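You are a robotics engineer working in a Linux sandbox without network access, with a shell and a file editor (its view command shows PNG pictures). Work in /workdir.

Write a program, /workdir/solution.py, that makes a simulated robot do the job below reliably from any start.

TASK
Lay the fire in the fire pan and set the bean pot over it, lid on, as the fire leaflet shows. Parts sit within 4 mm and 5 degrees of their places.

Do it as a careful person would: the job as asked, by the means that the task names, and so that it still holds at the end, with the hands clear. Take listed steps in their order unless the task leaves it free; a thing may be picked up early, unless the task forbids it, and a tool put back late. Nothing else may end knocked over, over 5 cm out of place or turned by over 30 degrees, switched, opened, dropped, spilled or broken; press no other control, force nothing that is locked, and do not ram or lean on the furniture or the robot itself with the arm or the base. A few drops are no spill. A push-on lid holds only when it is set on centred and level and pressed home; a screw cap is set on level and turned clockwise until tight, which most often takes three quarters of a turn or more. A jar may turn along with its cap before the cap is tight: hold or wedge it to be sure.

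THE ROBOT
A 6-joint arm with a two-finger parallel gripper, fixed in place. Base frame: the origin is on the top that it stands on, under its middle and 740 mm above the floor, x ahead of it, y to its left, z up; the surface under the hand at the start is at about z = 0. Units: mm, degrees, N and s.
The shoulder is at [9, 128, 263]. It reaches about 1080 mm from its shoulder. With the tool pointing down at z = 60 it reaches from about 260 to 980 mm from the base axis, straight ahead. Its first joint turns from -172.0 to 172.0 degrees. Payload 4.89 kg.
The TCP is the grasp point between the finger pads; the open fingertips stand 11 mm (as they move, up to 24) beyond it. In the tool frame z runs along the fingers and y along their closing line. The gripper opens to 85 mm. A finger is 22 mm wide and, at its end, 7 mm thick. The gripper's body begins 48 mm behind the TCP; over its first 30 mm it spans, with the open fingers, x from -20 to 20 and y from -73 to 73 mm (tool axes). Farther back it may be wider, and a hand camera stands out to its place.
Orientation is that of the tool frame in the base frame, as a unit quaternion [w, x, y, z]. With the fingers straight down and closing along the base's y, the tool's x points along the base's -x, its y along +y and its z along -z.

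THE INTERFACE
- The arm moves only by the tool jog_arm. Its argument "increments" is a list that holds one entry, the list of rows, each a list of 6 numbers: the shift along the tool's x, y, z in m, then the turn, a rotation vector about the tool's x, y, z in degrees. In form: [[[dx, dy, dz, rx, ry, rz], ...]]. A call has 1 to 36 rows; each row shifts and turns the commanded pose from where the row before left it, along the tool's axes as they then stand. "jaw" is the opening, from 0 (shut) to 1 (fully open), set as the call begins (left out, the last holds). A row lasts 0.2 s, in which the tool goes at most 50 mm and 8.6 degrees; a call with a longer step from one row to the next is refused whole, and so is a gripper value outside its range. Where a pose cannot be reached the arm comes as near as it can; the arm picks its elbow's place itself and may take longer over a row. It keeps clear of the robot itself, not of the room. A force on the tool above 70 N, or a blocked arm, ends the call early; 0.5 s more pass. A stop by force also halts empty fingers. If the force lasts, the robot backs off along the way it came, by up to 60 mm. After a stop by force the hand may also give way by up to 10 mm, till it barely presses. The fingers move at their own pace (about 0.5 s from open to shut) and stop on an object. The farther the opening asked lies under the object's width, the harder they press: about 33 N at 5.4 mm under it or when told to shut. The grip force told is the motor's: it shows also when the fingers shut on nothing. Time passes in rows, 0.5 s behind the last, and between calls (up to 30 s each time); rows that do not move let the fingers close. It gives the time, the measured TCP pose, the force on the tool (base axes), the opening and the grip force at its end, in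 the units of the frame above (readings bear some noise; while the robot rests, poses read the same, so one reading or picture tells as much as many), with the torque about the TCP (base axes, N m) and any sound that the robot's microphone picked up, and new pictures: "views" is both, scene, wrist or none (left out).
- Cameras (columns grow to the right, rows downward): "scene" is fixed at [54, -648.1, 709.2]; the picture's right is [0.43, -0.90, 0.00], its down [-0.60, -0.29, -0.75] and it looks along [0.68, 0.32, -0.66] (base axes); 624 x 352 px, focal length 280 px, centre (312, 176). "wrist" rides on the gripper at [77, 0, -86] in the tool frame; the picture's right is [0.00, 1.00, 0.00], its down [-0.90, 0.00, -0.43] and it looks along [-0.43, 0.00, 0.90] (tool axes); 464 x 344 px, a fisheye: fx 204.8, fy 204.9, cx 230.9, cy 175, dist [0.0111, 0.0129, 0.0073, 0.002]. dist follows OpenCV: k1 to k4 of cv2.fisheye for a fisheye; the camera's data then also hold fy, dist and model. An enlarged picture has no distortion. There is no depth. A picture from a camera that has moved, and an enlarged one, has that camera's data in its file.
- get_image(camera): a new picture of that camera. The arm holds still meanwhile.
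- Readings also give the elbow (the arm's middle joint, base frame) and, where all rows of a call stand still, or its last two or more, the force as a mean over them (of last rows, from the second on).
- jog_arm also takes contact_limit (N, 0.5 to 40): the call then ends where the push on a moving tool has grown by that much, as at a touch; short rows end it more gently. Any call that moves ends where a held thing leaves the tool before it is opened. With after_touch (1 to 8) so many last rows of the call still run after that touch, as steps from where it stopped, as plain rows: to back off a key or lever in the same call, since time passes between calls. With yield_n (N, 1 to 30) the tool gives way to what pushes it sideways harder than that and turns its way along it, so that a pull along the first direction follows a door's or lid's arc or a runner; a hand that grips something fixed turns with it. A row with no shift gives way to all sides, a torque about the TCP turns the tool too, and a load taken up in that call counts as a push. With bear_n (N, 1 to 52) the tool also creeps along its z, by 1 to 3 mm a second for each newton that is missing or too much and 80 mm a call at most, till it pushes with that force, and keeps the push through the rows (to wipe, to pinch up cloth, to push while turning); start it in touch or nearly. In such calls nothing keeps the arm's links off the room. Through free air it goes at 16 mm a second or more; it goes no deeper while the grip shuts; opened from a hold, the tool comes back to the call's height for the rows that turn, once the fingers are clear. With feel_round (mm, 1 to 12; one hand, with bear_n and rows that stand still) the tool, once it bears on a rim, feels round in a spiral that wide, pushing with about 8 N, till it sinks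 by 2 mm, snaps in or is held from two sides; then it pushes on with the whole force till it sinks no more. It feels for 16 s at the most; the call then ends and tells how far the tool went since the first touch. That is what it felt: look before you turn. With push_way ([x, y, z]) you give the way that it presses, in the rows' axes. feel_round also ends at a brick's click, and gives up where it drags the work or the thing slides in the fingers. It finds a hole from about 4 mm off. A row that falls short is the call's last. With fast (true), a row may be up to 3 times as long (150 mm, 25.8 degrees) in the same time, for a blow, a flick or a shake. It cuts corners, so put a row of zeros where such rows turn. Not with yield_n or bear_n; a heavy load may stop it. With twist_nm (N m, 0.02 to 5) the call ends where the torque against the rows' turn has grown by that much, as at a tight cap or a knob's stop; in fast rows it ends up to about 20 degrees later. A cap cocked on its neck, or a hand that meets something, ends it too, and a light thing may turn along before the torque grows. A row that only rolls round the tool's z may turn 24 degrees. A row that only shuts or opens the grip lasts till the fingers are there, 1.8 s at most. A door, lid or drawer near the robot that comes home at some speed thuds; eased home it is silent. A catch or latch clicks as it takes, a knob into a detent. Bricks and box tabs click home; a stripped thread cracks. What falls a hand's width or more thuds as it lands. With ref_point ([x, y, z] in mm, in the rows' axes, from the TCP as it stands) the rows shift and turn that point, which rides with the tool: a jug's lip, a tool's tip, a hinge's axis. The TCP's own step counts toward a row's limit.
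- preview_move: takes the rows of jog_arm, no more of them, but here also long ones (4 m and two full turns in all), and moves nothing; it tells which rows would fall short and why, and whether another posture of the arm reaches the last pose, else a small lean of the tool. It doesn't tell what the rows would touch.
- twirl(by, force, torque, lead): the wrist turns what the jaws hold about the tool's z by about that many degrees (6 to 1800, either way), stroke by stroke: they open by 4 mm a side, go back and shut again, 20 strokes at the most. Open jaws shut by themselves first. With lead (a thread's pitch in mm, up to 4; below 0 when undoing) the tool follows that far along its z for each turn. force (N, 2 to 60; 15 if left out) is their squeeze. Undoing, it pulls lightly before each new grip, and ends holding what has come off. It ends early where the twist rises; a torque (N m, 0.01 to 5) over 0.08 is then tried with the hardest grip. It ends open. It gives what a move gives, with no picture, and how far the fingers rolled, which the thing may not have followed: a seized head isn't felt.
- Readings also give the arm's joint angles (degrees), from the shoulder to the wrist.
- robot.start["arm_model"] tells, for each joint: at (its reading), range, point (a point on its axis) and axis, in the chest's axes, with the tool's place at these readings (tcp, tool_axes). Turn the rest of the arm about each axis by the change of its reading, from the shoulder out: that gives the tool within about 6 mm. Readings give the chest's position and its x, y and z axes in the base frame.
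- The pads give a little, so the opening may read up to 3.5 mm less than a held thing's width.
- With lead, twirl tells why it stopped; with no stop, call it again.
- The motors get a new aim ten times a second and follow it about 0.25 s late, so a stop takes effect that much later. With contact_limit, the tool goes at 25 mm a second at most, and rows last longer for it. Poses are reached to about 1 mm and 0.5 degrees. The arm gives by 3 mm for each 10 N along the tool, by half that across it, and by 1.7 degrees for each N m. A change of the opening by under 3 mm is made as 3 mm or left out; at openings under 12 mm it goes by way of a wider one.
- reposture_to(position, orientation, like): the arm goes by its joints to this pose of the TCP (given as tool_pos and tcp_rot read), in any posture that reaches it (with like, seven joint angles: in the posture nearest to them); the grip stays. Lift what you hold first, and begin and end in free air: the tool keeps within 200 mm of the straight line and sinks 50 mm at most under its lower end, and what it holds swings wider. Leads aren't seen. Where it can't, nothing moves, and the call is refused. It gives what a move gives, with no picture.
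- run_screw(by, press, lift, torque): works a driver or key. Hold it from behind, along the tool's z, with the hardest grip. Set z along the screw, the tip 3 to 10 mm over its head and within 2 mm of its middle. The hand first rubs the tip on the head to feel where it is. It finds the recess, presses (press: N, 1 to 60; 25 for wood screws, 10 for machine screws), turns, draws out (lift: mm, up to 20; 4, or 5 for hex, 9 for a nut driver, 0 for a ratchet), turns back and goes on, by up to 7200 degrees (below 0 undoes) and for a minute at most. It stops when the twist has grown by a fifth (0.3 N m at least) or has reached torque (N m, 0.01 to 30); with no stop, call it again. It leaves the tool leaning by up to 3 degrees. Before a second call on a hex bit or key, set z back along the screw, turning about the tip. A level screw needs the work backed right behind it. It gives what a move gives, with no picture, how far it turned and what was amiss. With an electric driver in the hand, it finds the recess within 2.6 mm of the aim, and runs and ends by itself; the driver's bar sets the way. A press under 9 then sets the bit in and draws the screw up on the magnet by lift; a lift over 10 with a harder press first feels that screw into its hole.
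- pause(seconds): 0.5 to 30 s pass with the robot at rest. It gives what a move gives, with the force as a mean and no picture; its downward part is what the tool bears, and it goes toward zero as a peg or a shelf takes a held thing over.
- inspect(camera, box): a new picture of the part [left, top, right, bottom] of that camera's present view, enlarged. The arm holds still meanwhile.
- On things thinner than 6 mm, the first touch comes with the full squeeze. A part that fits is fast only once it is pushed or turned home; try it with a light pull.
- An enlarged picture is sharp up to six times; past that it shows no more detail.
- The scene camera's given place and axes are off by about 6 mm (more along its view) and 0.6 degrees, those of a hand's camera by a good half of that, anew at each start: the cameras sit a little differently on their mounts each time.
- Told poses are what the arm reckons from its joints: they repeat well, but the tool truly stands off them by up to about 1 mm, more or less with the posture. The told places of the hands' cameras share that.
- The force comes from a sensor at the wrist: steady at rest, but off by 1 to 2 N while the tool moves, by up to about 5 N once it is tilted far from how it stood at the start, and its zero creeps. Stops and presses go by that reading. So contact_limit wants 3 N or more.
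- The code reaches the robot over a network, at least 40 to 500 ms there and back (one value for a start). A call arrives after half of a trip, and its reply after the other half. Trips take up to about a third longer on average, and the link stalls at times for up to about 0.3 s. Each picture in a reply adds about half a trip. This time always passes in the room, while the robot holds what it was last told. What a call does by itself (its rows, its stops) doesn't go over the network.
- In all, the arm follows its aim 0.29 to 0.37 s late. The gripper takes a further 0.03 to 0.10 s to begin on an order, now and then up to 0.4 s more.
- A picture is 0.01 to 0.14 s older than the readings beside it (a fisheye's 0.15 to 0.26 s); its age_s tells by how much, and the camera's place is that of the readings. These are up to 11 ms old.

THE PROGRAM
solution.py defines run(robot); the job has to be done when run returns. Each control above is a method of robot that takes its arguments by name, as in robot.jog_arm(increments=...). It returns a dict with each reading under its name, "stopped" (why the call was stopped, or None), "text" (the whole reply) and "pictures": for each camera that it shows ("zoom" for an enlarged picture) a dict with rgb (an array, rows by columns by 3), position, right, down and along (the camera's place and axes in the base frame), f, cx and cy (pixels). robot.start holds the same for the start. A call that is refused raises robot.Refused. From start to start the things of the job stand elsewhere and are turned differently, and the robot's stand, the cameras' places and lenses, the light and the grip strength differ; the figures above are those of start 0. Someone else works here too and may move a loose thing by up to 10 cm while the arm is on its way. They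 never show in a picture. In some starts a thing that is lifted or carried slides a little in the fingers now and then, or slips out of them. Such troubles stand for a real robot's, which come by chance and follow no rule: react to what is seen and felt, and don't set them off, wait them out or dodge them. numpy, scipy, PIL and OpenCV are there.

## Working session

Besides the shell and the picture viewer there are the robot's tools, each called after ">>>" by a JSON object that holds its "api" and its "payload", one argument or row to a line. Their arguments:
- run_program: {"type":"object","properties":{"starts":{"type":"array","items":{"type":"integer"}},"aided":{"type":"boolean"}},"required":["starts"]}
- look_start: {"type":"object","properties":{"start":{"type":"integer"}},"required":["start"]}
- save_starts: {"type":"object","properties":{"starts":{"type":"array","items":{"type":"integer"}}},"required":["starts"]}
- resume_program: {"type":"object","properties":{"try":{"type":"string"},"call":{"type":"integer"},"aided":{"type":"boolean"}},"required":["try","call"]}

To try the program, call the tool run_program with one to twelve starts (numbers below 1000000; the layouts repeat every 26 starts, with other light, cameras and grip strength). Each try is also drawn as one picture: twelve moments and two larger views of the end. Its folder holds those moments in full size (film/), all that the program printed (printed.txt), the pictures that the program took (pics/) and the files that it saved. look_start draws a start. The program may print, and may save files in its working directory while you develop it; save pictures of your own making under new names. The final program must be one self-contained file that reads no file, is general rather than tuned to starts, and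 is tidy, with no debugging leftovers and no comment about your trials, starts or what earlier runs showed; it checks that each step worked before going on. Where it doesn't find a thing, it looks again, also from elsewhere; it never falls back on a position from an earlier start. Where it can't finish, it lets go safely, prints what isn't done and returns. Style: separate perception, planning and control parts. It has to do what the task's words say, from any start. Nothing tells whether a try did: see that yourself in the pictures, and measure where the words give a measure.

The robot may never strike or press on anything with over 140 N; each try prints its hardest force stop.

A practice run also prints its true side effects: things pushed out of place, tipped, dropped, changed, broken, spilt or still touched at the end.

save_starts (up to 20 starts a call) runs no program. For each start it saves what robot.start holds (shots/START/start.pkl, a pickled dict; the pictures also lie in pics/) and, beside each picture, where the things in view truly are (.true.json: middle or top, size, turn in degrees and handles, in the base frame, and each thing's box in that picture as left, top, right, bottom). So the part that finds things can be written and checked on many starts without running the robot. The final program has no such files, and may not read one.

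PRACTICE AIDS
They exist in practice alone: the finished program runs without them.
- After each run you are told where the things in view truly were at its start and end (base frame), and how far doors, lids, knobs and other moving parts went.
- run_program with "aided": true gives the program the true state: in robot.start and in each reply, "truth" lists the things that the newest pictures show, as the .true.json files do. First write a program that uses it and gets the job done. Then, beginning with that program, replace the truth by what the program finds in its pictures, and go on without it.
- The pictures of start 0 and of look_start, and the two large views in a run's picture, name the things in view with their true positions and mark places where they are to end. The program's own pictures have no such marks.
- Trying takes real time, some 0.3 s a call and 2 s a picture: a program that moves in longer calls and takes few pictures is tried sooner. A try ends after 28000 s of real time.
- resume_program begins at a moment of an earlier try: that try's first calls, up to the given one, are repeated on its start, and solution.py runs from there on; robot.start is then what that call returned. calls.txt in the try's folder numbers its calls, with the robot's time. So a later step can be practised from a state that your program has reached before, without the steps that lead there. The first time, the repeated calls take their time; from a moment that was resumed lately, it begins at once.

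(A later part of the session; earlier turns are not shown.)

```bash
cd /workdir; cat src/10_geometry.py src/20_models.py src/30_view.py
```

```text
"""Lay the fire in the fire pan and set the bean pot over it, as the fire leaflet shows.

The file has five parts: geometry, models, perception, planning and control.
Lengths are in mm, angles in degrees, and poses are 4 x 4 matrices in the base frame.
"""
import contextlib
import copy
import itertools
from dataclasses import dataclass, replace
from functools import cached_property, lru_cache

import cv2
import numpy as np
from scipy import ndimage
from scipy.spatial.transform import Rotation
from scipy.stats import qmc

# ======================================================================================
# Geometry
# ======================================================================================

X, Y, Z = np.eye(3)
SCATTER = 2 * qmc.Halton(6, scramble=False).random(6000) - 1      # evenly spread samples from -1 to 1
SCATTER[0] = 0


def unit(v):
    return v / max(np.linalg.norm(v), 1e-12)


def wrap(angle, period=360.0):
    return (angle + period / 2) % period - period / 2


def shift(x=0.0, y=0.0, z=0.0):
    pose = np.eye(4)
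    pose[:3, 3] = x, y, z
    return pose


def turn(vector):
    """The pose that turns about `vector` by its length."""
    pose = np.eye(4)
    pose[:3, :3] = cv2.Rodrigues(np.radians(np.asarray(vector, float)))[0]
    return pose


def nudge(step):
    """The pose of a step given as a shift and a rotation vector."""
    return shift(*step[:3]) @ turn(step[3:])


def inverse(pose):
    result = np.eye(4)
    result[:3, :3] = pose[:3, :3].T
    result[:3, 3] = -pose[:3, :3].T @ pose[:3, 3]
    return result


def apply(pose, points):
    return np.asarray(points, float) @ pose[:3, :3].T + pose[:3, 3]


def rotation_vector(pose):
    return Rotation.from_matrix(pose[:3, :3]).as_rotvec(degrees=True)


def step_of(pose):
    """The shift and the rotation vector of a pose."""
    return np.r_[pose[:3, 3], rotation_vector(pose)]


def yaw_of(pose):
    return np.degrees(np.arctan2(pose[1, 0] - pose[0, 1], pose[0, 0] + pose[1, 1]))


def tilt_of(pose):
    return np.degrees(np.arccos(np.clip(pose[2, 2], -1, 1)))


def level(x, y, z, yaw=0.0):
    return shift(x, y, z) @ turn(Z * yaw)


def gap(a, b):
    """How far two poses lie apart, in mm and in degrees."""
    return np.linalg.norm(a[:3, 3] - b[:3, 3]), np.linalg.norm(rotation_vector(inverse(a) @ b))


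def _slab(start, direction, half):
    """Where rays enter and leave the slab from -half to half."""
    direction = np.where(abs(direction) < 1e-9, 1e-9, direction)
    a, b = (-half - start) / direction, (half - start) / direction
    return np.minimum(a, b), np.maximum(a, b)


def _samples(a, b, spacing):
    """Points spread from a to b, each with the line's direction; on short lines they lie closer."""
    a, b = np.asarray(a, float), np.asarray(b, float)
    count = max(1, round(np.sqrt(25 * np.linalg.norm(b - a)) / spacing))
    points = a + np.outer((np.arange(count) + 0.5) / count, b - a)
    return np.hstack([points, np.tile(unit(b - a), (count, 1))])


class Box:
    """A block of the given size about the middle of `pose`."""

    def __init__(self, pose, size, bevel=0.0, seen=True):
        self.pose, self.back = pose, inverse(pose)
        self.half, self.bevel, self.seen = np.asarray(size, float) / 2, bevel, seen

    def distance(self, points):
        excess = abs(apply(self.back, points)) - self.half
        return np.linalg.norm(np.maximum(excess, 0), axis=1) + np.minimum(excess.max(axis=1), 0)

    def hides(self, eye, points, slack):
        start = apply(self.back, eye)
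        enter, leave = _slab(start, apply(self.back, points) - start, self.half - self.bevel - slack)
        return (0 < enter.max(axis=1)) & (enter.max(axis=1) < np.minimum(leave.min(axis=1), 1))

    def edges(self, spacing):
        half, lines = self.half - self.bevel, []
        for axis, a, b in itertools.product(range(3), (-1, 1), (-1, 1)):
            middle, reach = np.roll([0, a, b], axis) * half, np.eye(3)[axis] * (half[axis] - 0.7)
            lines.append(_samples(*apply(self.pose, [middle - reach, middle + reach]), spacing))
        return np.vstack(lines)

    def silhouette(self, eye, spacing):
        return np.empty((0, 6))

    def surface(self, spacing):
        axes = [np.linspace(-h, h, int(np.ceil(2 * h / spacing)) + 1) for h in self.half]
        grid = np.stack(np.meshgrid(*axes), axis=-1).reshape(-1, 3)
        return apply(self.pose, grid[(abs(grid) > self.half - 1e-6).any(axis=1)])


class Round:
    """An upright cylinder, tube (with `bore`, a radius) or cone (with `top`, a radius)."""

    def __init__(self, low, high, radius, bore=0.0, top=None, at=(0.0, 0.0), seen=True):
        self.middle, self.half = np.array([*at, (low + high) / 2]), (high - low) / 2
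        self.radii, self.bore, self.seen = (radius, radius if top is None else top), bore, seen

    def distance(self, points):
        local = points - self.middle
        radial = np.hypot(local[:, 0], local[:, 1])
        wall = radial - np.interp(local[:, 2], [-self.half, self.half], self.radii)
        if self.bore:
            wall = np.maximum(wall, self.bore - radial)
        cap = abs(local[:, 2]) - self.half
        return np.hypot(np.maximum(wall, 0), np.maximum(cap, 0)) + np.minimum(np.maximum(wall, cap), 0)

    def hides(self, eye, points, slack):
        start, direction = eye - self.middle, points - eye
        square = np.maximum((direction[:, :2] ** 2).sum(axis=1), 1e-9)
        nearest = -direction[:, :2] @ start[:2] / square

        def within(radius):
            reach = nearest ** 2 - (start[:2] @ start[:2] - radius ** 2) / square
            reach = np.where(reach > 0, np.sqrt(abs(reach)), -1.0)
            return nearest - reach, nearest + reach

        low, high = _slab(start[2], direction[:, 2], self.half - slack)
        enter, leave = within(min(self.radii) - slack)
        enter, leave = np.maximum(np.maximum(enter, low), 0), np.minimum(np.minimum(leave, high), 1)
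        if not self.bore:
            return enter < leave
        free_from, free_to = within(self.bore + slack)
        return (enter < leave) & ((enter < free_from) | (leave > free_to))

    def _circle(self, radius, height, spacing):
        angle = np.linspace(0, 2 * np.pi, max(12, round(2 * np.pi * radius / spacing)), endpoint=False)
        cos, sin, zero = np.cos(angle), np.sin(angle), 0 * angle
        return np.c_[self.middle + np.c_[radius * cos, radius * sin, zero + height], -sin, cos, zero]

    def edges(self, spacing):
        rims = list(zip(self.radii, (-self.half, self.half))) + [(self.bore, -self.half), (self.bore, self.half)]
        return np.vstack([self._circle(radius, height, spacing) for radius, height in rims if radius > 2])

    def silhouette(self, eye, spacing):
        toward = (eye - self.middle)[:2]
        cos = np.mean(self.radii) / max(np.linalg.norm(toward), 1e-9)
        if cos >= 1:
            return np.empty((0, 6))
        lines = []
        for angle in np.arctan2(toward[1], toward[0]) + np.array([-1, 1]) * np.arccos(cos):
            out = np.array([np.cos(angle), np.sin(angle), 0])
            lines.append(_samples(self.middle + out * self.radii[0] - Z * self.half,
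                                  self.middle + out * self.radii[1] + Z * self.half, spacing))
        return np.vstack(lines)

    def surface(self, spacing):
        heights = np.linspace(-self.half, self.half, int(np.ceil(2 * self.half / spacing)) + 1)
        radii = np.interp(heights, [-self.half, self.half], self.radii)
        return np.vstack([self._circle(r, h, spacing)[:, :3] for r, h in zip(radii, heights)])


class Shape:
    """A rigid thing made of boxes and rounds, in its own frame."""

    def __init__(self, solids, spacing=3.0, grain=5.0):
        self.solids, self.spacing = solids, spacing
        self.points = np.vstack([solid.surface(grain) for solid in solids])
        self.low, self.high = self.points.min(axis=0), self.points.max(axis=0)
        self.radius = np.linalg.norm(self.points, axis=1).max()

    @cached_property
    def core(self):
        """Points well inside the shape."""
        points = (self.low + self.high) / 2 + SCATTER[:, :3] * (self.high - self.low) / 2
        return points[self.distance(points) < -1.5][:300]

    @cached_property
    def _edges(self):
        return self._exposed(lambda solid: solid.edges(self.spacing))

    def _exposed(self, lines_of):
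        """Samples of the solids' lines, less those where two solids join."""
        kept = [np.empty((0, 6))]
        for solid in (solid for solid in self.solids if solid.seen):
            lines = lines_of(solid)
            for other in (other for other in self.solids if other is not solid):
                lines = lines[other.distance(lines[:, :3]) > 0.45]
            kept.append(lines)
        return np.vstack(kept)

    def distance(self, points):
        return np.min([solid.distance(points) for solid in self.solids], axis=0)

    def hides(self, eye, points, slack):
        return np.any([solid.hides(eye, points, slack) for solid in self.solids], axis=0)

    def outline(self, eye):
        """Points on the edges that show from `eye`, each with its edge's direction."""
        lines = np.vstack([self._edges, self._exposed(lambda solid: solid.silhouette(eye, self.spacing))])
        return lines[~self.hides(eye, lines[:, :3], 0.12)]


@dataclass(eq=False)
class Thing:
    """A shape at a pose."""
    shape: Shape
    pose: np.ndarray

    @property
    def position(self):
        return self.pose[:3, 3]

    @property
    def middle(self):
        return apply(self.pose, (self.shape.low + self.shape.high) / 2)

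    @property
    def points(self):
        return apply(self.pose, self.shape.points)

    def moved(self, change):
        return Thing(self.shape, change @ self.pose)

    def distance(self, points):
        return self.shape.distance(apply(inverse(self.pose), points))

    def nearest(self, points, enough):
        """The least distance from the points to the thing, or `enough` if it is more."""
        local = apply(inverse(self.pose), points)
        local = local[((local > self.shape.low - enough) & (local < self.shape.high + enough)).all(axis=1)]
        return min(enough, self.shape.distance(local).min()) if len(local) else enough

    def hides(self, eye, points, slack=0.3):
        back = inverse(self.pose)
        return self.shape.hides(apply(back, eye), apply(back, points), slack)


class Group:
    """Several things taken as one shape about `pose`, as far as their outline goes."""

    def __init__(self, things, pose):
        self.things = [thing.moved(inverse(pose)) for thing in things]
        self.radius = max(np.linalg.norm(thing.position) + thing.shape.radius for thing in self.things)

    def outline(self, eye):
        lines = []
        for thing in self.things:
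            own = thing.shape.outline(apply(inverse(thing.pose), eye))
            lines.append(np.c_[apply(thing.pose, own[:, :3]), own[:, 3:] @ thing.pose[:3, :3].T])
        lines = np.vstack(lines)
        return lines[~np.any([thing.hides(eye, lines[:, :3]) for thing in self.things], axis=0)]


# ======================================================================================
# Models: the parts, the leaflet's plan and the robot's own shape
# ======================================================================================

MAT_SIZE = np.array([838.0, 334.0, 12.0])
MAT_TOP = MAT_SIZE[2]
PAN_FLOOR, PAN_RIM, RIB_TOP, SOCKET_TOP = 4.0, 20.0, 10.5, 35.5
GRATE_HEIGHT, STARTER_SIDE, STICK_SIDE, STICK_LENGTH = 11.0, 30.0, 18.0, 125.0
COLLAR_TOP, LEG_LENGTH, HOLDER_HEIGHT = 110.0, 128.0, 20.0
RING_HEIGHT, REST_HEIGHT, POT_HEIGHT = 8.0, 9.0, 56.0
LID_PLUG, KNOB_LOW, KNOB_TOP = 7.0, 24.0, 38.0
STICK_OFFSET, STICK_LAYERS = 40.0, 4
CORNERS = [(83.0 * a, 83.0 * b) for a, b in ((1, 1), (-1, 1), (1, -1), (-1, -1))]
QUARTERS = [turn(Z * angle) for angle in (0, 90, 180, 270)]


def slab(x, y, low, high, length, width, **options):
    return Box(shift(x, y, (low + high) / 2), (length, width, high - low), **options)


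def four_times(box):
    return [Box(quarter @ box.pose, 2 * box.half, box.bevel, box.seen) for quarter in QUARTERS]


class Kind(Shape):
    """A sort of part.

    It looks the same after a turn of `period` about z (0: it is round), shows outlines from above at the heights
    `faces`, may rest at the heights `stands` over the mat, and goes `entry` deep into or over what holds it.
    """

    def __init__(self, name, colour, period, faces, solids, spacing=3.0, stands=(0.0,), entry=0.0):
        super().__init__(solids, spacing)
        self.name, self.colour, self.period, self.faces = name, colour, period, faces
        self.stands, self.entry = stands, entry


MAT = Shape([slab(0, 0, 0, MAT_TOP, *MAT_SIZE[:2])], grain=50.0)
MAT_BULK = Shape([slab(0, 0, 0, MAT_TOP - 3, *MAT_SIZE[:2] - 2, seen=False)], grain=50.0)    # hides what lies beside it
HOLDER = Shape([Round(0, HOLDER_HEIGHT, 12, bore=7)], 2.0)
SOCKET = Shape([Round(0, SOCKET_TOP - PAN_FLOOR, 10.4, bore=7.2)], 1.5)
RING_RESTS = Shape([slab(x, 0, 0, REST_HEIGHT, 8, 116) for x in (-29, 29)])
LEAFLET_SPACE = Shape([Box(turn(X * -30) @ shift(0, 30, 155), (700, 60, 310))], grain=50.0)
PEDESTAL = Shape([slab(0, -43, 64, 101, 302, 350), Round(101, 330, 78, at=(60, 0))], grain=50.0)
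UPPER_ARM = Shape([slab(0, 70, -66, 400, 132, 272)], grain=50.0)

PAN = Kind("pan", "iron", 90, [PAN_RIM], [
    slab(0, 0, 0, PAN_FLOOR, 204, 204, seen=False),
    *four_times(slab(0, 101.2, PAN_FLOOR, PAN_RIM, 180, 3)),
    *four_times(slab(0, 68.5, PAN_FLOOR, RIB_TOP, 50, 3.6)),
    *[Round(PAN_FLOOR, SOCKET_TOP, 10.4, bore=7.2, at=corner) for corner in CORNERS]])
GRATE = Kind("grate", "iron", 180, [GRATE_HEIGHT], [
    *[slab(0, y, 0, GRATE_HEIGHT, 130, 9) for y in (-60.5, 60.5)],
    *[slab(x, 0, 0, GRATE_HEIGHT, 9, 112) for x in (-60.5, -30.25, 0, 30.25, 60.5)],
    slab(0, 0, 0, GRATE_HEIGHT, 60, 32)], entry=RIB_TOP - PAN_FLOOR)
STARTER = Kind("starter", "wood", 90, [STARTER_SIDE / 2], [Box(shift(), [STARTER_SIDE] * 3, bevel=0.4)], 2.0)
STICK = Kind("stick", "wood", 180, [STICK_SIDE / 2], [
    Box(shift(), (STICK_LENGTH, STICK_SIDE, STICK_SIDE), bevel=0.3)], 2.0)
LEG = Kind("leg", "steel", 0, [COLLAR_TOP], [
    Round(0, COLLAR_TOP - 4, 6), Round(COLLAR_TOP - 4, COLLAR_TOP, 10),
    Round(COLLAR_TOP, 121, 4), Round(121, LEG_LENGTH, 4, top=1.3)], 2.0, entry=SOCKET_TOP - PAN_FLOOR)
LEG_IN_HOLDER = Kind("leg", "wood", 0, [HOLDER_HEIGHT, COLLAR_TOP], LEG.solids + HOLDER.solids, 2.0)
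LYING_LEG = Kind("leg", "steel", 360, [0.0], [      # its outline from above; LYING is the leg's pose in this frame
    slab(-11, 0, -6, 0, 106, 12), slab(44, 0, -6, 0, 4, 20), slab(54, 0, -6, 0, 16, 8)], 2.0)
LYING = shift(-LEG_LENGTH / 2) @ turn(Y * 88) @ turn(Z * 180)
RING = Kind("ring", "iron", 90, [RING_HEIGHT], [
    Round(0, RING_HEIGHT, 50, bore=34),
    *four_times(Box(turn(Z * 45) @ shift(78, 0, RING_HEIGHT / 2), (64, 12, RING_HEIGHT))),
    *[Round(0, RING_HEIGHT, 11.1, bore=5.4, at=corner) for corner in CORNERS]],
< truncated lines 359-455 >
...ure with its camera, and the hand as it stood when it was taken."""

    def __init__(self, picture, hand, mount=None):
        self.picture, self.hand = picture, hand
        self.mount = np.eye(4) if mount is None else mount
        self.told = np.eye(4)
        self.told[:3] = np.column_stack([picture[key] for key in ("right", "down", "along", "position")])
        self.colour = np.log(cv2.GaussianBlur(picture["rgb"].astype(np.float32), (0, 0), 0.7) + 25)
        red, green, blue = np.moveaxis(self.colour, 2, 0)
        self.tone = np.dstack([(red + green + blue) / 3, red - green, green - blue])
        self.heeded, self._edges = np.ones(red.shape, np.float32), {}

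    @property
    def camera(self):
        return self.told @ self.mount

    @property
    def eye(self):
        return self.camera[:3, 3]

    @property
    def middle_ray(self):
        """The way that the picture's middle looks, in the camera's axes."""
        height, width = self.colour.shape[:2]
        return unit(np.array([width / 2 - self.picture["cx"], height / 2 - self.picture["cy"], self.picture["f"]]))

    def project(self, points):
        x, y, z = apply(inverse(self.camera), np.atleast_2d(points)).T
        if "dist" in self.picture:
            radius = np.maximum(np.hypot(x, y), 1e-9)
            angle = np.arctan2(radius, z)
            scale = angle * np.polyval([*self.picture["dist"][::-1], 1], angle ** 2) / radius
        else:
            scale = 1 / np.maximum(z, 1e-3)
        return np.c_[x * scale, y * scale] * self.picture["f"] + (self.picture["cx"], self.picture["cy"])

    def shows(self, points, others=(), border=3):
        """Which points lie in the picture, not hidden by the hand or by `others`."""
        pixels = self.project(points)
        height, width = self.colour.shape[:2]
        shown = ((pixels > border) & (pixels < (width - 1 - border, height - 1 - border))).all(axis=1)
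        shown[shown] = ~self.hand.hides(self.eye, points[shown], slack=-1.5)
        for other in others:
            if shown.any() and self._may_hide(other, points[shown]):
                shown[shown] = ~other.hides(self.eye, points[shown])
        return shown

    def _may_hide(self, other, points):
        rays = points - self.eye
        aside = np.cross(rays / np.linalg.norm(rays, axis=1, keepdims=True), other.position - self.eye)
        return np.linalg.norm(aside, axis=1).min() < other.shape.radius

    @cached_property
    def crests(self):
        return edge_field(self.tone)

    def edges(self, blur):
        """The picture's edges, spread over about `blur` pixels."""
        level_of_blur = max(0, round(2 * np.log2(blur)))
        if level_of_blur not in self._edges:
            self._edges[level_of_blur] = spread_edges(self.crests * self.heeded[..., None], 2 ** (level_of_blur / 2))
        return self._edges[level_of_blur]

    def unexplained(self, things):
        """The same view, blind to the edges that these things account for."""
        known = np.zeros_like(self.crests)
        for thing in things:
            _, pixels, along, scale = visible_outline(thing, self, [other for other in things if other is not thing])
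            for pixel, run, way, size in zip(pixels, along, doubled(along), scale):
                ends = [tuple(map(int, np.round(pixel + side * run))) for side in (-4, 4)]
                cv2.line(known, *ends, way.tolist(), max(2, round(2 * size)))
        explained = (known * self.crests).sum(axis=2) > 0.85 * np.linalg.norm(self.crests, axis=2) + 1e-3
        view = copy.copy(self)
        view.heeded, view._edges = np.float32(~ndimage.binary_dilation(explained)), {}
        return view


@dataclass
class Matches:
    """Points on a model's edges and the picture's edges next to them."""
    view: View
    points: np.ndarray
    normals: np.ndarray
    scale: np.ndarray
    found: np.ndarray
    strength: np.ndarray

    def errors(self, pose):
        """The misfit across each edge in pixels, and its change with the point's place."""
        points = apply(pose, self.points)
        pixels = self.view.project(points)
        slope = np.column_stack([((self.view.project(points + axis * 0.1) - pixels) * self.normals).sum(axis=1) * 10
                                 for axis in (X, Y, Z)])
        return points, ((pixels - self.found) * self.normals).sum(axis=1), slope


def visible_outline(thing, view, others):
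    """The thing's edge points that the view shows, their pixels, their run in pixels per mm, and the scale."""
    lines = thing.shape.outline(apply(inverse(thing.pose), view.eye))
    points = apply(thing.pose, lines[:, :3])
    pixels = view.project(points)
    along = view.project(apply(thing.pose, lines[:, :3] + lines[:, 3:])) - pixels
    scale = view.picture["f"] / np.linalg.norm(points - view.eye, axis=1)
    keep = view.shows(points, others) & (np.linalg.norm(along, axis=1) > 0.25 * scale)
    return lines[keep, :3], pixels[keep], along[keep], scale[keep]


def match_edges(thing, view, others, reach):
    """Search across each visible edge of the thing, up to `reach` mm to either side."""
    points, pixels, along, scale = visible_outline(thing, view, others)
    if len(points) < 4:
        return None
    normals = along[:, ::-1] * (1, -1) / np.linalg.norm(along, axis=1, keepdims=True)
    spread = np.maximum(reach * scale, 1.5)
    steps = np.arange(-int(spread.max()) - 3, int(spread.max()) + 4)
    across = pixels[:, None] + steps[:, None] * normals[:, None]
    profile = np.mean([sample(view.tone, across + k * along[:, None]) for k in (-1, -0.5, 0, 0.5, 1)], axis=0)
    slope = np.linalg.norm(np.gradient(profile, axis=1), axis=2)
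    left, middle, right = slope[:, :-2], slope[:, 1:-1], slope[:, 2:]
    merit = (middle >= left) * (middle > right) * np.tanh(middle / (3 * EDGE_CONTRAST))
    merit = merit * np.exp(-(steps[1:-1] / spread[:, None]) ** 2)
    best = np.arange(len(points)), merit.argmax(axis=1)
    bend = np.minimum(left[best] - 2 * middle[best] + right[best], -1e-9)
    offset = steps[1:-1][best[1]] + np.clip((left[best] - right[best]) / (2 * bend), -0.5, 0.5)
    strength = np.clip(middle[best] / EDGE_CONTRAST - 0.25, 0, 1) * (merit[best] > 0)
    return Matches(view, points, normals, scale, pixels + offset[:, None] * normals, strength)


def search(thing, views, others, spread, frame=None, rounds=((1, 1500, 1.6), (0.3, 400, 1.0), (0.1, 150, 0.6))):
    """Try many poses within `spread` along and about the axes of `frame`; keep the one that lies best on edges.

    Each of the `rounds` is a share of the spread, a number of tries, and the blur of the edges in mm.
    """
    frame = shift(*thing.position) if frame is None else frame
    held, spread, best = inverse(frame) @ thing.pose, np.asarray(spread, float), np.zeros(6)
    order = np.argsort(np.argsort(-spread * np.repeat([1, np.radians(thing.shape.radius)], 3)))
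    outlines = [(view, *visible_outline(thing, view, others)) for view in views]
    total = sum(len(outline[1]) for outline in outlines)
    some = slice(None, None, 1 + total // 250)
    for share, count, blur in rounds:
        steps = np.clip(best + SCATTER[:count, order] * spread * share, -1.2 * spread, 1.2 * spread)
        turns, merit = Rotation.from_rotvec(steps[:, 3:], degrees=True).as_matrix(), np.zeros(count)
        for view, points, _, along, scale in (outline for outline in outlines if len(outline[1])):
            moved = apply(held, points[some]) @ turns.transpose(0, 2, 1) + steps[:, None, :3]
            pixels = view.project(apply(frame, moved.reshape(-1, 3))).reshape(count, -1, 2)
            merit += (sample(view.edges(blur * scale.mean()), pixels) * doubled(along[some])).sum(axis=(1, 2))
        best = steps[np.argmax(merit * (1 - 0.03 * ((steps / spread) ** 2).sum(axis=1)))]
    return Thing(thing.shape, frame @ nudge(best) @ held)


def _step_slopes(frame, points, slope):
    """The change of the misfits with a small step (shift and turn) of the points about `frame`."""
    local = slope @ frame[:3, :3]
    return np.hstack([local, np.radians(np.cross(apply(inverse(frame), points), local))])


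def _weights(matches, errors, reach):
    """How much each match counts; the model itself is no truer than a fraction of a mm."""
    tolerance = np.maximum(0.4 * reach * matches.scale, 0.6)
    return matches.strength / (1 + (errors / tolerance) ** 2) ** 2 / (2.5 + 1.5 * matches.scale ** 2)


def support(thing, views, others, ends=False):
    """The share of the thing's visible edges that the pictures bear out, and their number.

    With `ends`, only the edges at the two ends of its x count.
    """
    votes = [np.zeros(0)]
    for view in views:
        points, pixels, along, scale = visible_outline(thing, view, others)
        if len(pixels):
            edges = sample(view.edges(max(1.0, 0.8 * scale.mean())), pixels[None])[0]
            counted = abs(points[:, 0]) >= ends * (thing.shape.high[0] - 0.6)
            votes.append(np.clip(2 * (edges * doubled(along)).sum(axis=1), -0.5, 1)[counted])
    votes = np.concatenate(votes)
    return votes.sum() / (len(votes) + 5), len(votes)


def fit(thing, views, others, spread, reaches=(2.0, 1.5, 1.0), frame=None):
    """Move the thing until its edges lie on those in the pictures.

    `spread` tells how far it may shift along and turn about each axis of `frame`.
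    """
    frame = shift(*thing.position) if frame is None else frame
    held, prior, total = inverse(frame) @ thing.pose, 1 / np.square(spread), np.zeros(6)
    thing = Thing(thing.shape, thing.pose)
    for reach in reaches:
        found = list(filter(None, (match_edges(thing, view, others, reach) for view in views)))
        for _ in range(3 if found else 0):
            normal, pull = np.diag(prior), -prior * total
            for matches in found:
                points, errors, slope = matches.errors(thing.pose)
                slopes, weights = _step_slopes(frame, points, slope), _weights(matches, errors, reach)
                normal, pull = normal + slopes.T @ (slopes * weights[:, None]), pull - slopes.T @ (errors * weights)
            step = np.linalg.solve(normal, pull)
            total, frame = total + step, frame @ nudge(step)
            thing.pose = frame @ held
    return thing


def frame_of_sight(view, pivot, along):
    """A frame at `pivot` whose z points at the camera and whose x follows `along` as far as it can."""
    toward, frame = unit(view.eye - pivot), shift(*pivot)
    across = unit(np.cross(toward, along))
    frame[:3, :3] = np.column_stack([np.cross(across, toward), across, toward])
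    return frame


def align(view, things):
    """Find how the fixed camera truly sits on its mount from things whose places are known."""
    pose = things[0].pose
    seen, frame = Thing(Group(things, pose), pose), frame_of_sight(view, pose[:3, 3], Z)
    seen = search(seen, [view], [], (28, 28, 45, 0.8, 0.8, 1.2), frame, ((1, 6000, 4), (0.3, 3000, 2), (0.1, 1000, 1)))
    seen = fit(seen, [view], [], (8, 8, 15, 0.6, 0.6, 0.6), frame=frame)
    view.mount[:] = inverse(view.told) @ pose @ inverse(seen.pose) @ view.camera


def calibrate(thing, views):
    """Find how the hand's camera truly sits on its mount from a level thing seen from several sides."""
    mount, total = views[0].mount, np.zeros(12)
    prior = 1 / np.square([20, 20, 0.2, 0.05, 0.05, 10, 4, 4, 4, 0.5, 0.5, 0.5])
    seen = [fit(search(thing, [view], [], (12, 12, 12, 0.1, 0.1, 3)), [view], [], (5, 5, 5, 1, 1, 1)) for view in views]
    for reaches in ((30, 10, 3, 1.5), (1.5, 1.5, 1.5), (1, 1, 1), (1, 1, 1)):
        found = list(filter(None, (match_edges(each, view, [], reaches[-1]) for each, view in zip(seen, views))))
        for reach in reaches:
            normal, pull = np.diag(prior), -prior * total
            for matches in found:
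                points, errors, slope = matches.errors(thing.pose)
                slopes = np.hstack([_step_slopes(thing.pose, points, slope),
                                    -_step_slopes(matches.view.camera, points, slope)])
                weights = _weights(matches, errors, reach)
                normal, pull = normal + slopes.T @ (slopes * weights[:, None]), pull - slopes.T @ (errors * weights)
            step = np.linalg.solve(normal, pull)
            total, thing.pose, mount[:] = total + step, thing.pose @ nudge(step[:6]), mount @ nudge(step[6:])
        seen = [thing] * len(views)


class Chart:
    """A level grid of places about a frame, on which pictures are laid to be searched."""

    def __init__(self, frame, half_size, pitch):
        self.frame, self.pitch = frame, pitch
        self.xs, self.ys = (np.arange(-half, half + pitch / 2, pitch) for half in half_size)

    def points(self, height):
        x, y = np.meshgrid(self.xs, self.ys)
        return apply(self.frame, np.c_[x.ravel(), y.ravel(), 0 * x.ravel()]) * (1, 1, 0) + Z * height

    def lay(self, view, image, height):
        """The picture as it falls on the plane at `height`, and where it covers that plane."""
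        points, size = self.points(height), (len(self.ys), len(self.xs))
        pixels = view.project(points).reshape(*size, 2)
        blur = 0.4 * np.median(np.linalg.norm(np.diff(pixels, axis=1), axis=2))
        if blur > 0.6:
            image = cv2.GaussianBlur(image, (0, 0), min(blur, 4))
        coarse = view.shows(points.reshape(*size, 3)[::4, ::4].reshape(-1, 3)).reshape(pixels[::4, ::4].shape[:2])
        covered = ndimage.binary_erosion(coarse, border_value=1).repeat(4, axis=0).repeat(4, axis=1)
        return sample(image, pixels), covered[:size[0], :size[1]]

    def pose(self, row, column, yaw, height):
        x, y, _ = apply(self.frame, (self.xs[column], self.ys[row], 0))
        return level(x, y, height, yaw_of(self.frame) + yaw)


def find_mat(views):
    """The green mat, from whichever pictures show it; None if they don't."""
    chart = Chart(shift(500), (800, 1100), 8.0)
    votes, looks = 0.0, 0.1
    for view in views:
        red, green, blue = np.moveaxis(view.colour, 2, 0)
        laid, covered = chart.lay(view, np.minimum(green - 0.6 * red - 0.4 * blue, green - blue + 0.08), MAT_TOP)
        votes, looks = votes + covered * np.clip((laid - 0.02) / 0.05, -0.3, 1), looks + covered
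    votes = (votes / looks).astype(np.float32)
    x, y = np.meshgrid(*[np.arange(-60, 61) * chart.pitch] * 2)
    best = (0.25, None)
    for yaw in range(-90, 90, 2):
        inside = MAT.distance(apply(turn(Z * -yaw), np.c_[x.ravel(), y.ravel(), 0 * x.ravel()] + Z * 6)).reshape(x.shape)
        kernel = ((inside < 0) - 1.0 * ((inside >= 0) & (inside < 40))) / (inside < 0).sum()
        score = cv2.filter2D(votes, -1, kernel.astype(np.float32), borderType=cv2.BORDER_CONSTANT)
        if score.max() > best[0]:
            best = score.max(), Thing(MAT, chart.pose(*np.unravel_index(score.argmax(), score.shape), yaw, 0))
    return best[1]
```

```bash
cd /workdir; sed -n 68,132p src/20_models.py; sed -n 1,35p src/30_view.py
```

```text
RING = Kind("ring", "iron", 90, [RING_HEIGHT], [
    Round(0, RING_HEIGHT, 50, bore=34),
    *four_times(Box(turn(Z * 45) @ shift(78, 0, RING_HEIGHT / 2), (64, 12, RING_HEIGHT))),
    *[Round(0, RING_HEIGHT, 11.1, bore=5.4, at=corner) for corner in CORNERS]],
    stands=(REST_HEIGHT, 0.0), entry=LEG_LENGTH - COLLAR_TOP)
POT = Kind("pot", "blue", 180, [POT_HEIGHT], [
    Round(5, POT_HEIGHT, 49, bore=46.7), Round(5, 36, 47, seen=False), Round(0, 5, 45, seen=False),
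    *[slab(x, 0, 42, 50, 18, 28, bevel=0.9) for x in (-57, 57)]])
LID = Kind("lid", "blue", 0, [LID_PLUG + 2], [
    Round(LID_PLUG, LID_PLUG + 2, 50), Round(LID_PLUG + 2, 16, 49, top=6, seen=False),
    Round(0, LID_PLUG, 45, seen=False), Round(16, KNOB_LOW, 5, seen=False), Round(KNOB_LOW, KNOB_TOP - 1.5, 10.5)],
    entry=LID_PLUG)


@dataclass(eq=False)
class Step:
    """One part of the leaflet's plan. Its place is given in the pan's frame, whose x runs along the mat."""
    name: str
    kind: Kind
    place: np.ndarray
    tier: int               # the steps of one tier may be done in any order
    part: Thing = None      # the part, once it has been laid


def leaflet_steps():
    grate_top, ring_seat = PAN_FLOOR + GRATE_HEIGHT, PAN_FLOOR + COLLAR_TOP
    pot_seat = ring_seat + RING_HEIGHT
    tiers = [("the grate", GRATE, [shift(z=PAN_FLOOR)]),
             ("the fire starter", STARTER, [shift(z=grate_top + STARTER_SIDE / 2)]),
             *[(f"a stick of layer {layer + 1}", STICK,
                [turn(Z * 90 * layer) @ shift(0, y, grate_top + (layer + 0.5) * STICK_SIDE)
                 for y in (STICK_OFFSET, -STICK_OFFSET)]) for layer in range(STICK_LAYERS)],
             ("a leg", LEG, [shift(*corner, PAN_FLOOR) for corner in CORNERS]),
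             ("the pot ring", RING, [shift(z=ring_seat)]),
             ("the bean pot", POT, [shift(z=pot_seat)]),
             ("the lid", LID, [shift(z=pot_seat + POT_HEIGHT - LID_PLUG)])]
    return [Step(name, kind, place, tier) for tier, (name, kind, places) in enumerate(tiers) for place in places]


PINCH_DEPTH = 15.0      # the middle of what the pads hold lies this far beyond the TCP


def finger_reach(opening):
    """How far the fingertips stand beyond the TCP; they swing on 57 mm links."""
    return np.sqrt(57.2 ** 2 - (opening / 2 - 5.7) ** 2) - 32.8


@lru_cache(maxsize=None)
def hand_shape(opening):
    """The gripper with its camera, in the tool frame."""
    def link(a, b, width):
        along = np.subtract(b, a)
        pose = shift(0, *np.add(a, b) / 2) @ turn(X * np.degrees(np.arctan2(along[1], along[0])))
        return Box(pose, (width, np.linalg.norm(along) + 10, 12))

    tip, half = finger_reach(opening), opening / 2
    solids = [slab(0, 0, -105, -48, 40, 76), Round(-190, -105, 42),
              slab(-46, 0, -127, -86, 26, 40), slab(86, 0, -122, -76, 40, 40)]
    for side in (-1, 1):
        knuckle = (side * (half + 25.5), tip - 50.5)
        solids += [slab(0, side * (half + 3.3), tip - 37.5, tip, 22, 6.6),
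                   slab(0, side * (half + 9.5), tip - 44, tip - 6, 15, 6),
                   link((side * (half + 7.5), tip - 44), (side * 13.2, -77), 36),
                   link(knuckle, (side * (55 + opening * 0.1), -63 - opening * 0.28), 28)]
    return Shape(solids, grain=6.0)


# ======================================================================================
# Perception
# ======================================================================================

EDGE_CONTRAST = 0.035


def sample(image, pixels):
    pixels = pixels.astype(np.float32)
    return cv2.remap(image, pixels[..., 0], pixels[..., 1], cv2.INTER_LINEAR, borderMode=cv2.BORDER_REPLICATE)


def doubled(directions):
    """Unit vectors at twice the directions' angles, so that opposite directions agree."""
    angle = 2 * np.arctan2(directions[..., 1], directions[..., 0])
    return np.stack([np.cos(angle), np.sin(angle)], axis=-1).astype(np.float32)


def edge_field(tone):
    """The crests of a picture's edges: at each, its strength times its doubled direction."""
    down, right = np.gradient(tone, axis=(0, 1))
    xx, yy, xy = (right * right).sum(axis=2), (down * down).sum(axis=2), (right * down).sum(axis=2)
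    slope, angle = np.sqrt(np.hypot(xx - yy, 2 * xy)), np.arctan2(2 * xy, xx - yy) / 2
    grid, across = np.dstack(np.indices(slope.shape)[::-1]), np.dstack([np.cos(angle), np.sin(angle)])
    crest = (slope >= sample(slope, grid + across)) & (slope > sample(slope, grid - across))
    return -doubled(across) * (crest * np.tanh(slope / (2 * EDGE_CONTRAST)))[..., None]


def spread_edges(edges, blur):
    return cv2.GaussianBlur(edges, (0, 0), blur) * np.float32(2.5 * blur)


class View:
```

```bash
cd /workdir; cat src/35_find.py
```

```text
SEARCH_MARGIN = 150.0
COLOUR_CUES = {"wood": (1.0, 1.0, 1.0), "iron": (-0.5, 0.0, -3.0), "blue": (0.0, -0.5, -2.0), "steel": (0.0, 0.0, 0.0)}


@lru_cache(maxsize=None)
def _stencils(kind, face, pitch):
    """For each turn of a part: its outline from above as an edge field, and its face against its surround."""
    lines = kind.outline(Z * 1e4)
    lines = lines[(abs(lines[:, 2] - face) < 17) & (abs(lines[:, 5]) < 0.5)]
    half = int(np.hypot(*lines[:, :2].T).max() / pitch) + 6
    grid = np.dstack([*np.meshgrid(*[np.arange(-half, half + 1) * pitch] * 2), np.zeros((2 * half + 1,) * 2)])
    stencils = []
    for yaw in np.arange(0, kind.period or 1, 90 / np.ceil(half * pitch / 4)):
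        spin = turn(Z * yaw)
        column, row = (np.round(apply(spin, lines[:, :3])[:, :2] / pitch).astype(int) + half).T
        outline = np.zeros((*grid.shape[:2], 2), np.float32)
        np.add.at(outline, (row, column), doubled(apply(spin, lines[:, 3:])) / len(lines))
        places = apply(inverse(spin), grid.reshape(-1, 3))
        depth = np.min([kind.distance(places + Z * (face - down)) for down in (1, 9)], axis=0)
        inside, around = depth < 0, (depth > 3) & (depth < 12)
        stencils.append((yaw, outline, (inside / inside.sum() - around / around.sum()).reshape(grid.shape[:2])))
    return stencils


def chart_of(view, mat):
    """A chart of the part of the table that a view from above takes in."""
    x, y, _ = apply(view.camera, view.middle_ray * view.eye[2] / -(view.camera[2, :3] @ view.middle_ray))
    return Chart(level(x, y, 0, yaw_of(mat.pose)), [min(0.9 * view.eye[2], 330)] * 2, 2.5)


def propose(kind, face, view, mat, base, count):
    """The likeliest places of a part that rests at the height `base`, in one picture, as (score, pose)."""
    chart, height = chart_of(view, mat), base - kind.low[2]
    laid, covered = chart.lay(view, np.dstack([view.tone, view.heeded]), height + face)
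    tone = laid[..., :3]
    edges = spread_edges(edge_field(tone) * (covered * laid[..., 3])[..., None], 1.2)
    cue, stencils, scores = tone @ np.float32(COLOUR_CUES[kind.colour]), _stencils(kind, face, chart.pitch), []
    for _, outline, patch in stencils:
        score = sum(cv2.filter2D(edges[..., i], -1, outline[..., i], borderType=cv2.BORDER_CONSTANT) for i in (0, 1))
        scores.append((score + 0.3 * np.tanh(cv2.filter2D(cue, -1, patch.astype(np.float32)) / 0.3)) * covered)
    best, turns = np.max(scores, axis=0), np.argmax(scores, axis=0)
    peaks = np.argwhere((best == ndimage.maximum_filter(best, 9)) & (best > 0.22))
    peaks = sorted(map(tuple, peaks), key=lambda peak: -best[peak])[:count]
    places = [(best[peak], chart.pose(*peak, stencils[turns[peak]][0], height)) for peak in peaks]
    return [(score, pose) for score, pose in places if mat.distance(pose[None, :3, 3] * (1, 1, 0))[0] < SEARCH_MARGIN]


def has_colour(kind, thing, views, others):
    """Whether the upper faces of the thing have its kind's colour."""
    points = kind.points[abs(kind.points[:, 2] - kind.faces[0] + 3) < 6]
    points = apply(thing.pose, points - Z * 0.2)
    tones = [sample(view.tone, view.project(points)[None])[0][view.shows(points, others)] for view in views]
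    tones = np.vstack(tones)
    if len(tones) < 5:
        return False
    _, red, blue = np.median(tones, axis=0) * (1, 1, -1)
    return {"wood": red - blue > 0.08, "steel": red - blue < 0.08,
            "blue": blue - red > 0.15, "iron": 0 < blue < 0.25}[kind.colour]


def stances(kind, pose, mat):
    """The ways that a part may rest at a place: on the mat, beside it, or tipped over its edge."""
    low, (x, y, _), yaw = kind.low[2], pose[:3, 3], yaw_of(pose)
    on_mat = [level(x, y, MAT_TOP + stand - low, yaw) for stand in kind.stands]
    foot = apply(inverse(mat.pose) @ on_mat[0], kind.points[kind.points[:, 2] < low + 1])
    outside = (abs(foot[:, :2]) - MAT_SIZE[:2] / 2).max(axis=1)
    middle = abs(foot[:, :2].mean(axis=0)) - MAT_SIZE[:2] / 2
    if middle.max() < -25 or kind is LEG_IN_HOLDER:
        return on_mat
    beside = level(x, y, -low, yaw)
    if outside.min() > 8:
        return [beside]
    outward = mat.pose[:3, middle.argmax()] * np.sign(foot[:, middle.argmax()].mean())
    tipped = []
    for down in (outward, *(axis * np.sign(axis @ outward) for axis in on_mat[0][:3, :2].T if kind.period)):
        length = np.ptp(foot @ mat.pose[:3, :3].T @ down) + 1
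        angle = min(23.0, np.degrees(MAT_TOP / (0.55 * length)))
        tipped.append(shift(x, y, MAT_TOP - 2 - low) @ turn(np.cross(Z, down) * angle) @ turn(Z * yaw))
    return [*on_mat, beside, *tipped]


def unrest(thing, mat):
    """By how many mm a thing at the mat's edge would sink into what bears it, hover over it or overhang it."""
    over_mat, over_table = mat.distance(thing.points).min(), thing.points[:, 2].min()
    if tilt_of(thing.pose) > 4:
        return max(abs(over_mat), abs(over_table))
    overhang = mat.distance(thing.position[None] * (1, 1, 0) + Z)[0] if over_table > MAT_TOP / 2 else 0
    return max(-over_mat, -over_table, overhang, 0)


def best_of(tries):
    """The best of some (thing, merit) pairs."""
    return max(tries, key=lambda pair: pair[1], default=(None, 0))


def tones_across(line, aside, views, others):
    """The tones that the pictures show `aside` mm to the left of a line of points, on it, and to its right."""
    tones = [np.zeros((3, 1, 3))]
    for view in views:
        step = aside * unit(np.cross(line[-1] - line[0], view.eye - line[0]))
        pixels = np.array([view.project(line + side * step) for side in (-1, 0, 1)])
        tones.append(sample(view.tone, pixels)[:, view.shows(line, others)])
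    return np.hstack(tones)


def gleam(leg, views, others):
    """The share of a leg's shaft that shines brighter than what lies to either side of it."""
    left, middle, right = tones_across(apply(leg.pose, np.outer(np.arange(5, COLLAR_TOP - 5, 5), Z)), 7, views, others)
    return (middle > np.maximum(left, right) + 0.1)[:, 0].mean()


def relief(stick, views, others):
    """From 0 to 1, how far a stick differs in tone from what lies to either side of it."""
    left, middle, right = tones_across(apply(stick.pose, np.outer(np.arange(-55, 56, 5), X)) + Z * 4, 16, views, others)
    return np.clip(5 * np.median(np.linalg.norm([left - middle, right - middle], axis=2).min(axis=0)) - 0.5, 0, 1)


def merit(thing, views, others):
    """How well the pictures bear out a pose.

    A stick could slide along its long edges, so its ends count extra; on the bare table, seams between the boards
    can pass for its edges, so there it has to stand out. A lying leg shows more by its gleam.
    """
    share, count = support(thing, views, others)
    if thing.shape is STICK:
        share = 0.7 * share + 0.3 * support(thing, views, others, ends=True)[0]
        if thing.points[:, 2].min() < MAT_TOP - 1.5:
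            share *= 0.65 + 0.35 * relief(thing, views, others)
    elif thing.shape is LEG and tilt_of(thing.pose) > 60:
        share = 0.7 * share + 0.3 * gleam(thing, views, others)
    return share * (count >= 20)


def settle(kind, pose, views, others, reach, known=False, free=False):
    """The pose near `pose` that the pictures bear out best, with its merit.

    A `known` pose is given up less easily. A level part keeps level and at its height, unless it is `free`.
    """
    guess, free = Thing(kind, pose), free or tilt_of(pose) > 1
    spin = np.degrees(reach / kind.radius) if kind.period else 0.01
    rise, lean = (4.0, np.array([12.0 if kind is STICK else 6.0, 5.0])) if free else (1.2, np.array([0.2, 0.2]))
    tries = []
    frame = shift(*guess.middle - guess.position) @ pose
    for start in [guess] * known + [search(guess, views, others, (reach, reach, rise, *lean, min(spin, 15)), frame)]:
        frame[:3, 3] = start.middle
        thing = fit(start, views, others, (3, 3, rise / 2, *lean, min(spin, 5)), frame=frame)
        tries.append((thing, merit(thing, views, others) - 0.02 * len(tries)))
    thing, share = best_of(tries)
    return (thing if free else Thing(kind, level(*thing.position[:2], pose[2, 3], yaw_of(thing.pose)))), share


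def resettle(thing, views, others, reach, askew):
    """Like `settle`, for a thing that was known; several views can tell also whether it has come to lie `askew`."""
    seen, share = settle(thing.shape, thing.pose, views, others, reach, known=True)
    if share > 0.8 or len(views) < 2 or not askew:
        return seen, share
    tipped, better = settle(thing.shape, seen.pose, views, others, reach, free=True)
    return (tipped, better) if better > share + 0.1 else (seen, share)


def remeasure(thing, views, others, gain=0.1, askew=False, unseen=1.0):
    """Move a thing to where its merit is higher by `gain`, if anywhere; gives its merit, or `unseen` if it's hidden."""
    views = [view for view in views if view.shows(thing.points[::5], others).mean() > 0.15]
    if support(thing, views, others)[1] < 60:
        return unseen
    before = merit(thing, views, others)
    seen, share = resettle(thing, views, others, 6.0, askew)
    if share > max(0.45, before + gain):
        thing.pose, before = seen.pose, share
    return before


def locate(kind, pose, views, others, mat):
    """Check a proposed place, in each way that the part may rest there."""
    views = [view for view in views if view.shows(apply(pose, kind.points[::9]), others).mean() > 0.3]
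    ranges = np.array([np.linalg.norm(view.eye - pose[:3, 3]) for view in views])
    views = [views[index] for index in np.argsort(ranges)[:3] if ranges[index] < 1.25 * ranges.min()]
    tries = [settle(kind, stance, views, others, 8.0) for stance in stances(kind, pose, mat)] if views else []
    tries = [(thing, share - 0.04 * max(0, unrest(thing, mat) - 2) - 0.03 * (tilt_of(thing.pose) > 4))
             for thing, share in tries]
    thing, share = best_of(tries)
    return (thing, share) if share > 0 and has_colour(kind, thing, views, others) else (None, 0)


def overlap(a, b):
    """Whether two things would take up the same space."""
    if np.linalg.norm(a.position - b.position) > a.shape.radius + b.shape.radius:
        return False
    return any((other.distance(apply(one.pose, one.shape.core)) < 0).mean() > 0.1 for one, other in ((a, b), (b, a)))


def detect(kind, count, views, others, mat, least=0.5):
    """Parts of a kind that lie on the mat or the table, apart from the things that are known, as (thing, merit)."""
    proposals = [proposal for view in views for face in kind.faces
                 for proposal in propose(kind, face, view, mat, MAT_TOP + kind.stands[0], 6 + 3 * count)]
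    found, tried = [], []
    for score, pose in sorted(proposals, key=lambda proposal: -proposal[0]):
        guess, sure = Thing(kind, pose), [thing for thing, share in found if share > 0.7]
        if len(sure) >= count or len(tried) >= 10 + 7 * count:
            break
        if any(gap(pose, other)[0] < 5 for other in tried) or any(overlap(guess, other) for other in [*others, *sure]):
            continue
        tried.append(pose)
        thing, share = locate(kind, pose, views, others, mat)
        if share > least:
            found.append((thing, share))
    return found


def surest(found, others):
    """The things of (thing, merit) pairs, the surest first, less those that would overlap a surer or a known one."""
    kept = []
    for thing, _ in sorted(found, key=lambda pair: -pair[1]):
        if not any(overlap(thing, other) for other in [*others, *kept]):
            kept.append(thing)
    return kept


def _along_sight(thing, view, views):
    """Search the poses that look about the same in one view for the one that suits all the views."""
    if thing.shape is LEG and tilt_of(thing.pose) < 45:
        pivot, spread = apply(thing.pose, Z * COLLAR_TOP), (3, 3, 26, 32, 32, 20)
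    else:
        spreads = {STICK: (8, 2, 26, 12, 35, 2), LEG: (8, 2, 26, 0.01, 30, 2), STARTER: (3, 3, 26, 30, 30, 10)}
        pivot, spread = thing.middle, spreads.get(thing.shape, (4, 4, 26, 25, 25, 4 if thing.shape.period else 0.01))
    frame = frame_of_sight(view, pivot, thing.pose[:3, 2 if thing.shape is LEG else 0])
    return search(thing, views, [], spread, frame, ((1, 6000, 2.5), (0.3, 1500, 1.6), (0.1, 400, 1.0)))


def _guesses(kind, count, views, mat, top):
    """Poses at all heights up to `top` that one of the views suggests for a part, each with that view."""
    for outline, offset in [(kind, np.eye(4))] + [(LYING_LEG, LYING)] * (kind is LEG):
        proposals = [(score, pose @ offset, view) for view in views for base in np.arange(MAT_TOP + 8, top + 10, 35)
                     for score, pose in propose(outline, outline.faces[0], view, mat, base, 2 + count)]
        for _, pose, view in sorted(proposals, key=lambda proposal: -proposal[0])[:12 + 6 * count]:
            yield pose, view


def rummage(kind, count, views, others, mat, least=0.45):
    """Parts of a kind that lie askew or on top of other things, as (thing, merit)."""
    views, found = [view.unexplained([mat, *others]) for view in views], []
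    top = max(thing.points[:, 2].max() for thing in others if thing.shape is not PEDESTAL)
    for pose, view in _guesses(kind, count, views, mat, top):
        guess, sure = Thing(kind, pose), surest([pair for pair in found if pair[1] > 0.6], [])
        showing = [each for each in views if each.shows(guess.points[::9]).mean() > 0.5]
        if len(sure) >= count:
            break
        if len(showing) < 2 or any(overlap(guess, other) for other in sure):
            continue
        for roll in (0, 30, -30) if kind is STICK else (0,):
            thing = _along_sight(Thing(kind, pose @ turn(X * roll)), view, showing)
            thing, share = settle(kind, thing.pose, showing, others, 4.0, free=True)
            if share > least and rests(thing, [mat, *others]) and has_colour(kind, thing, showing, others):
                found.append((thing, share))
    return found


def rests(thing, others):
    """Whether a thing about touches the table or another thing and sinks into none; a stick has to balance, too."""
    points = thing.points
    gaps = np.min([points[:, 2], *(other.distance(points) for other in others)], axis=0)
    borne = thing.shape.points[gaps < 5, 0]
    return -5 < gaps.min() < 5 and (thing.shape is not STICK or borne.min() < 8 and borne.max() > -8)
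```

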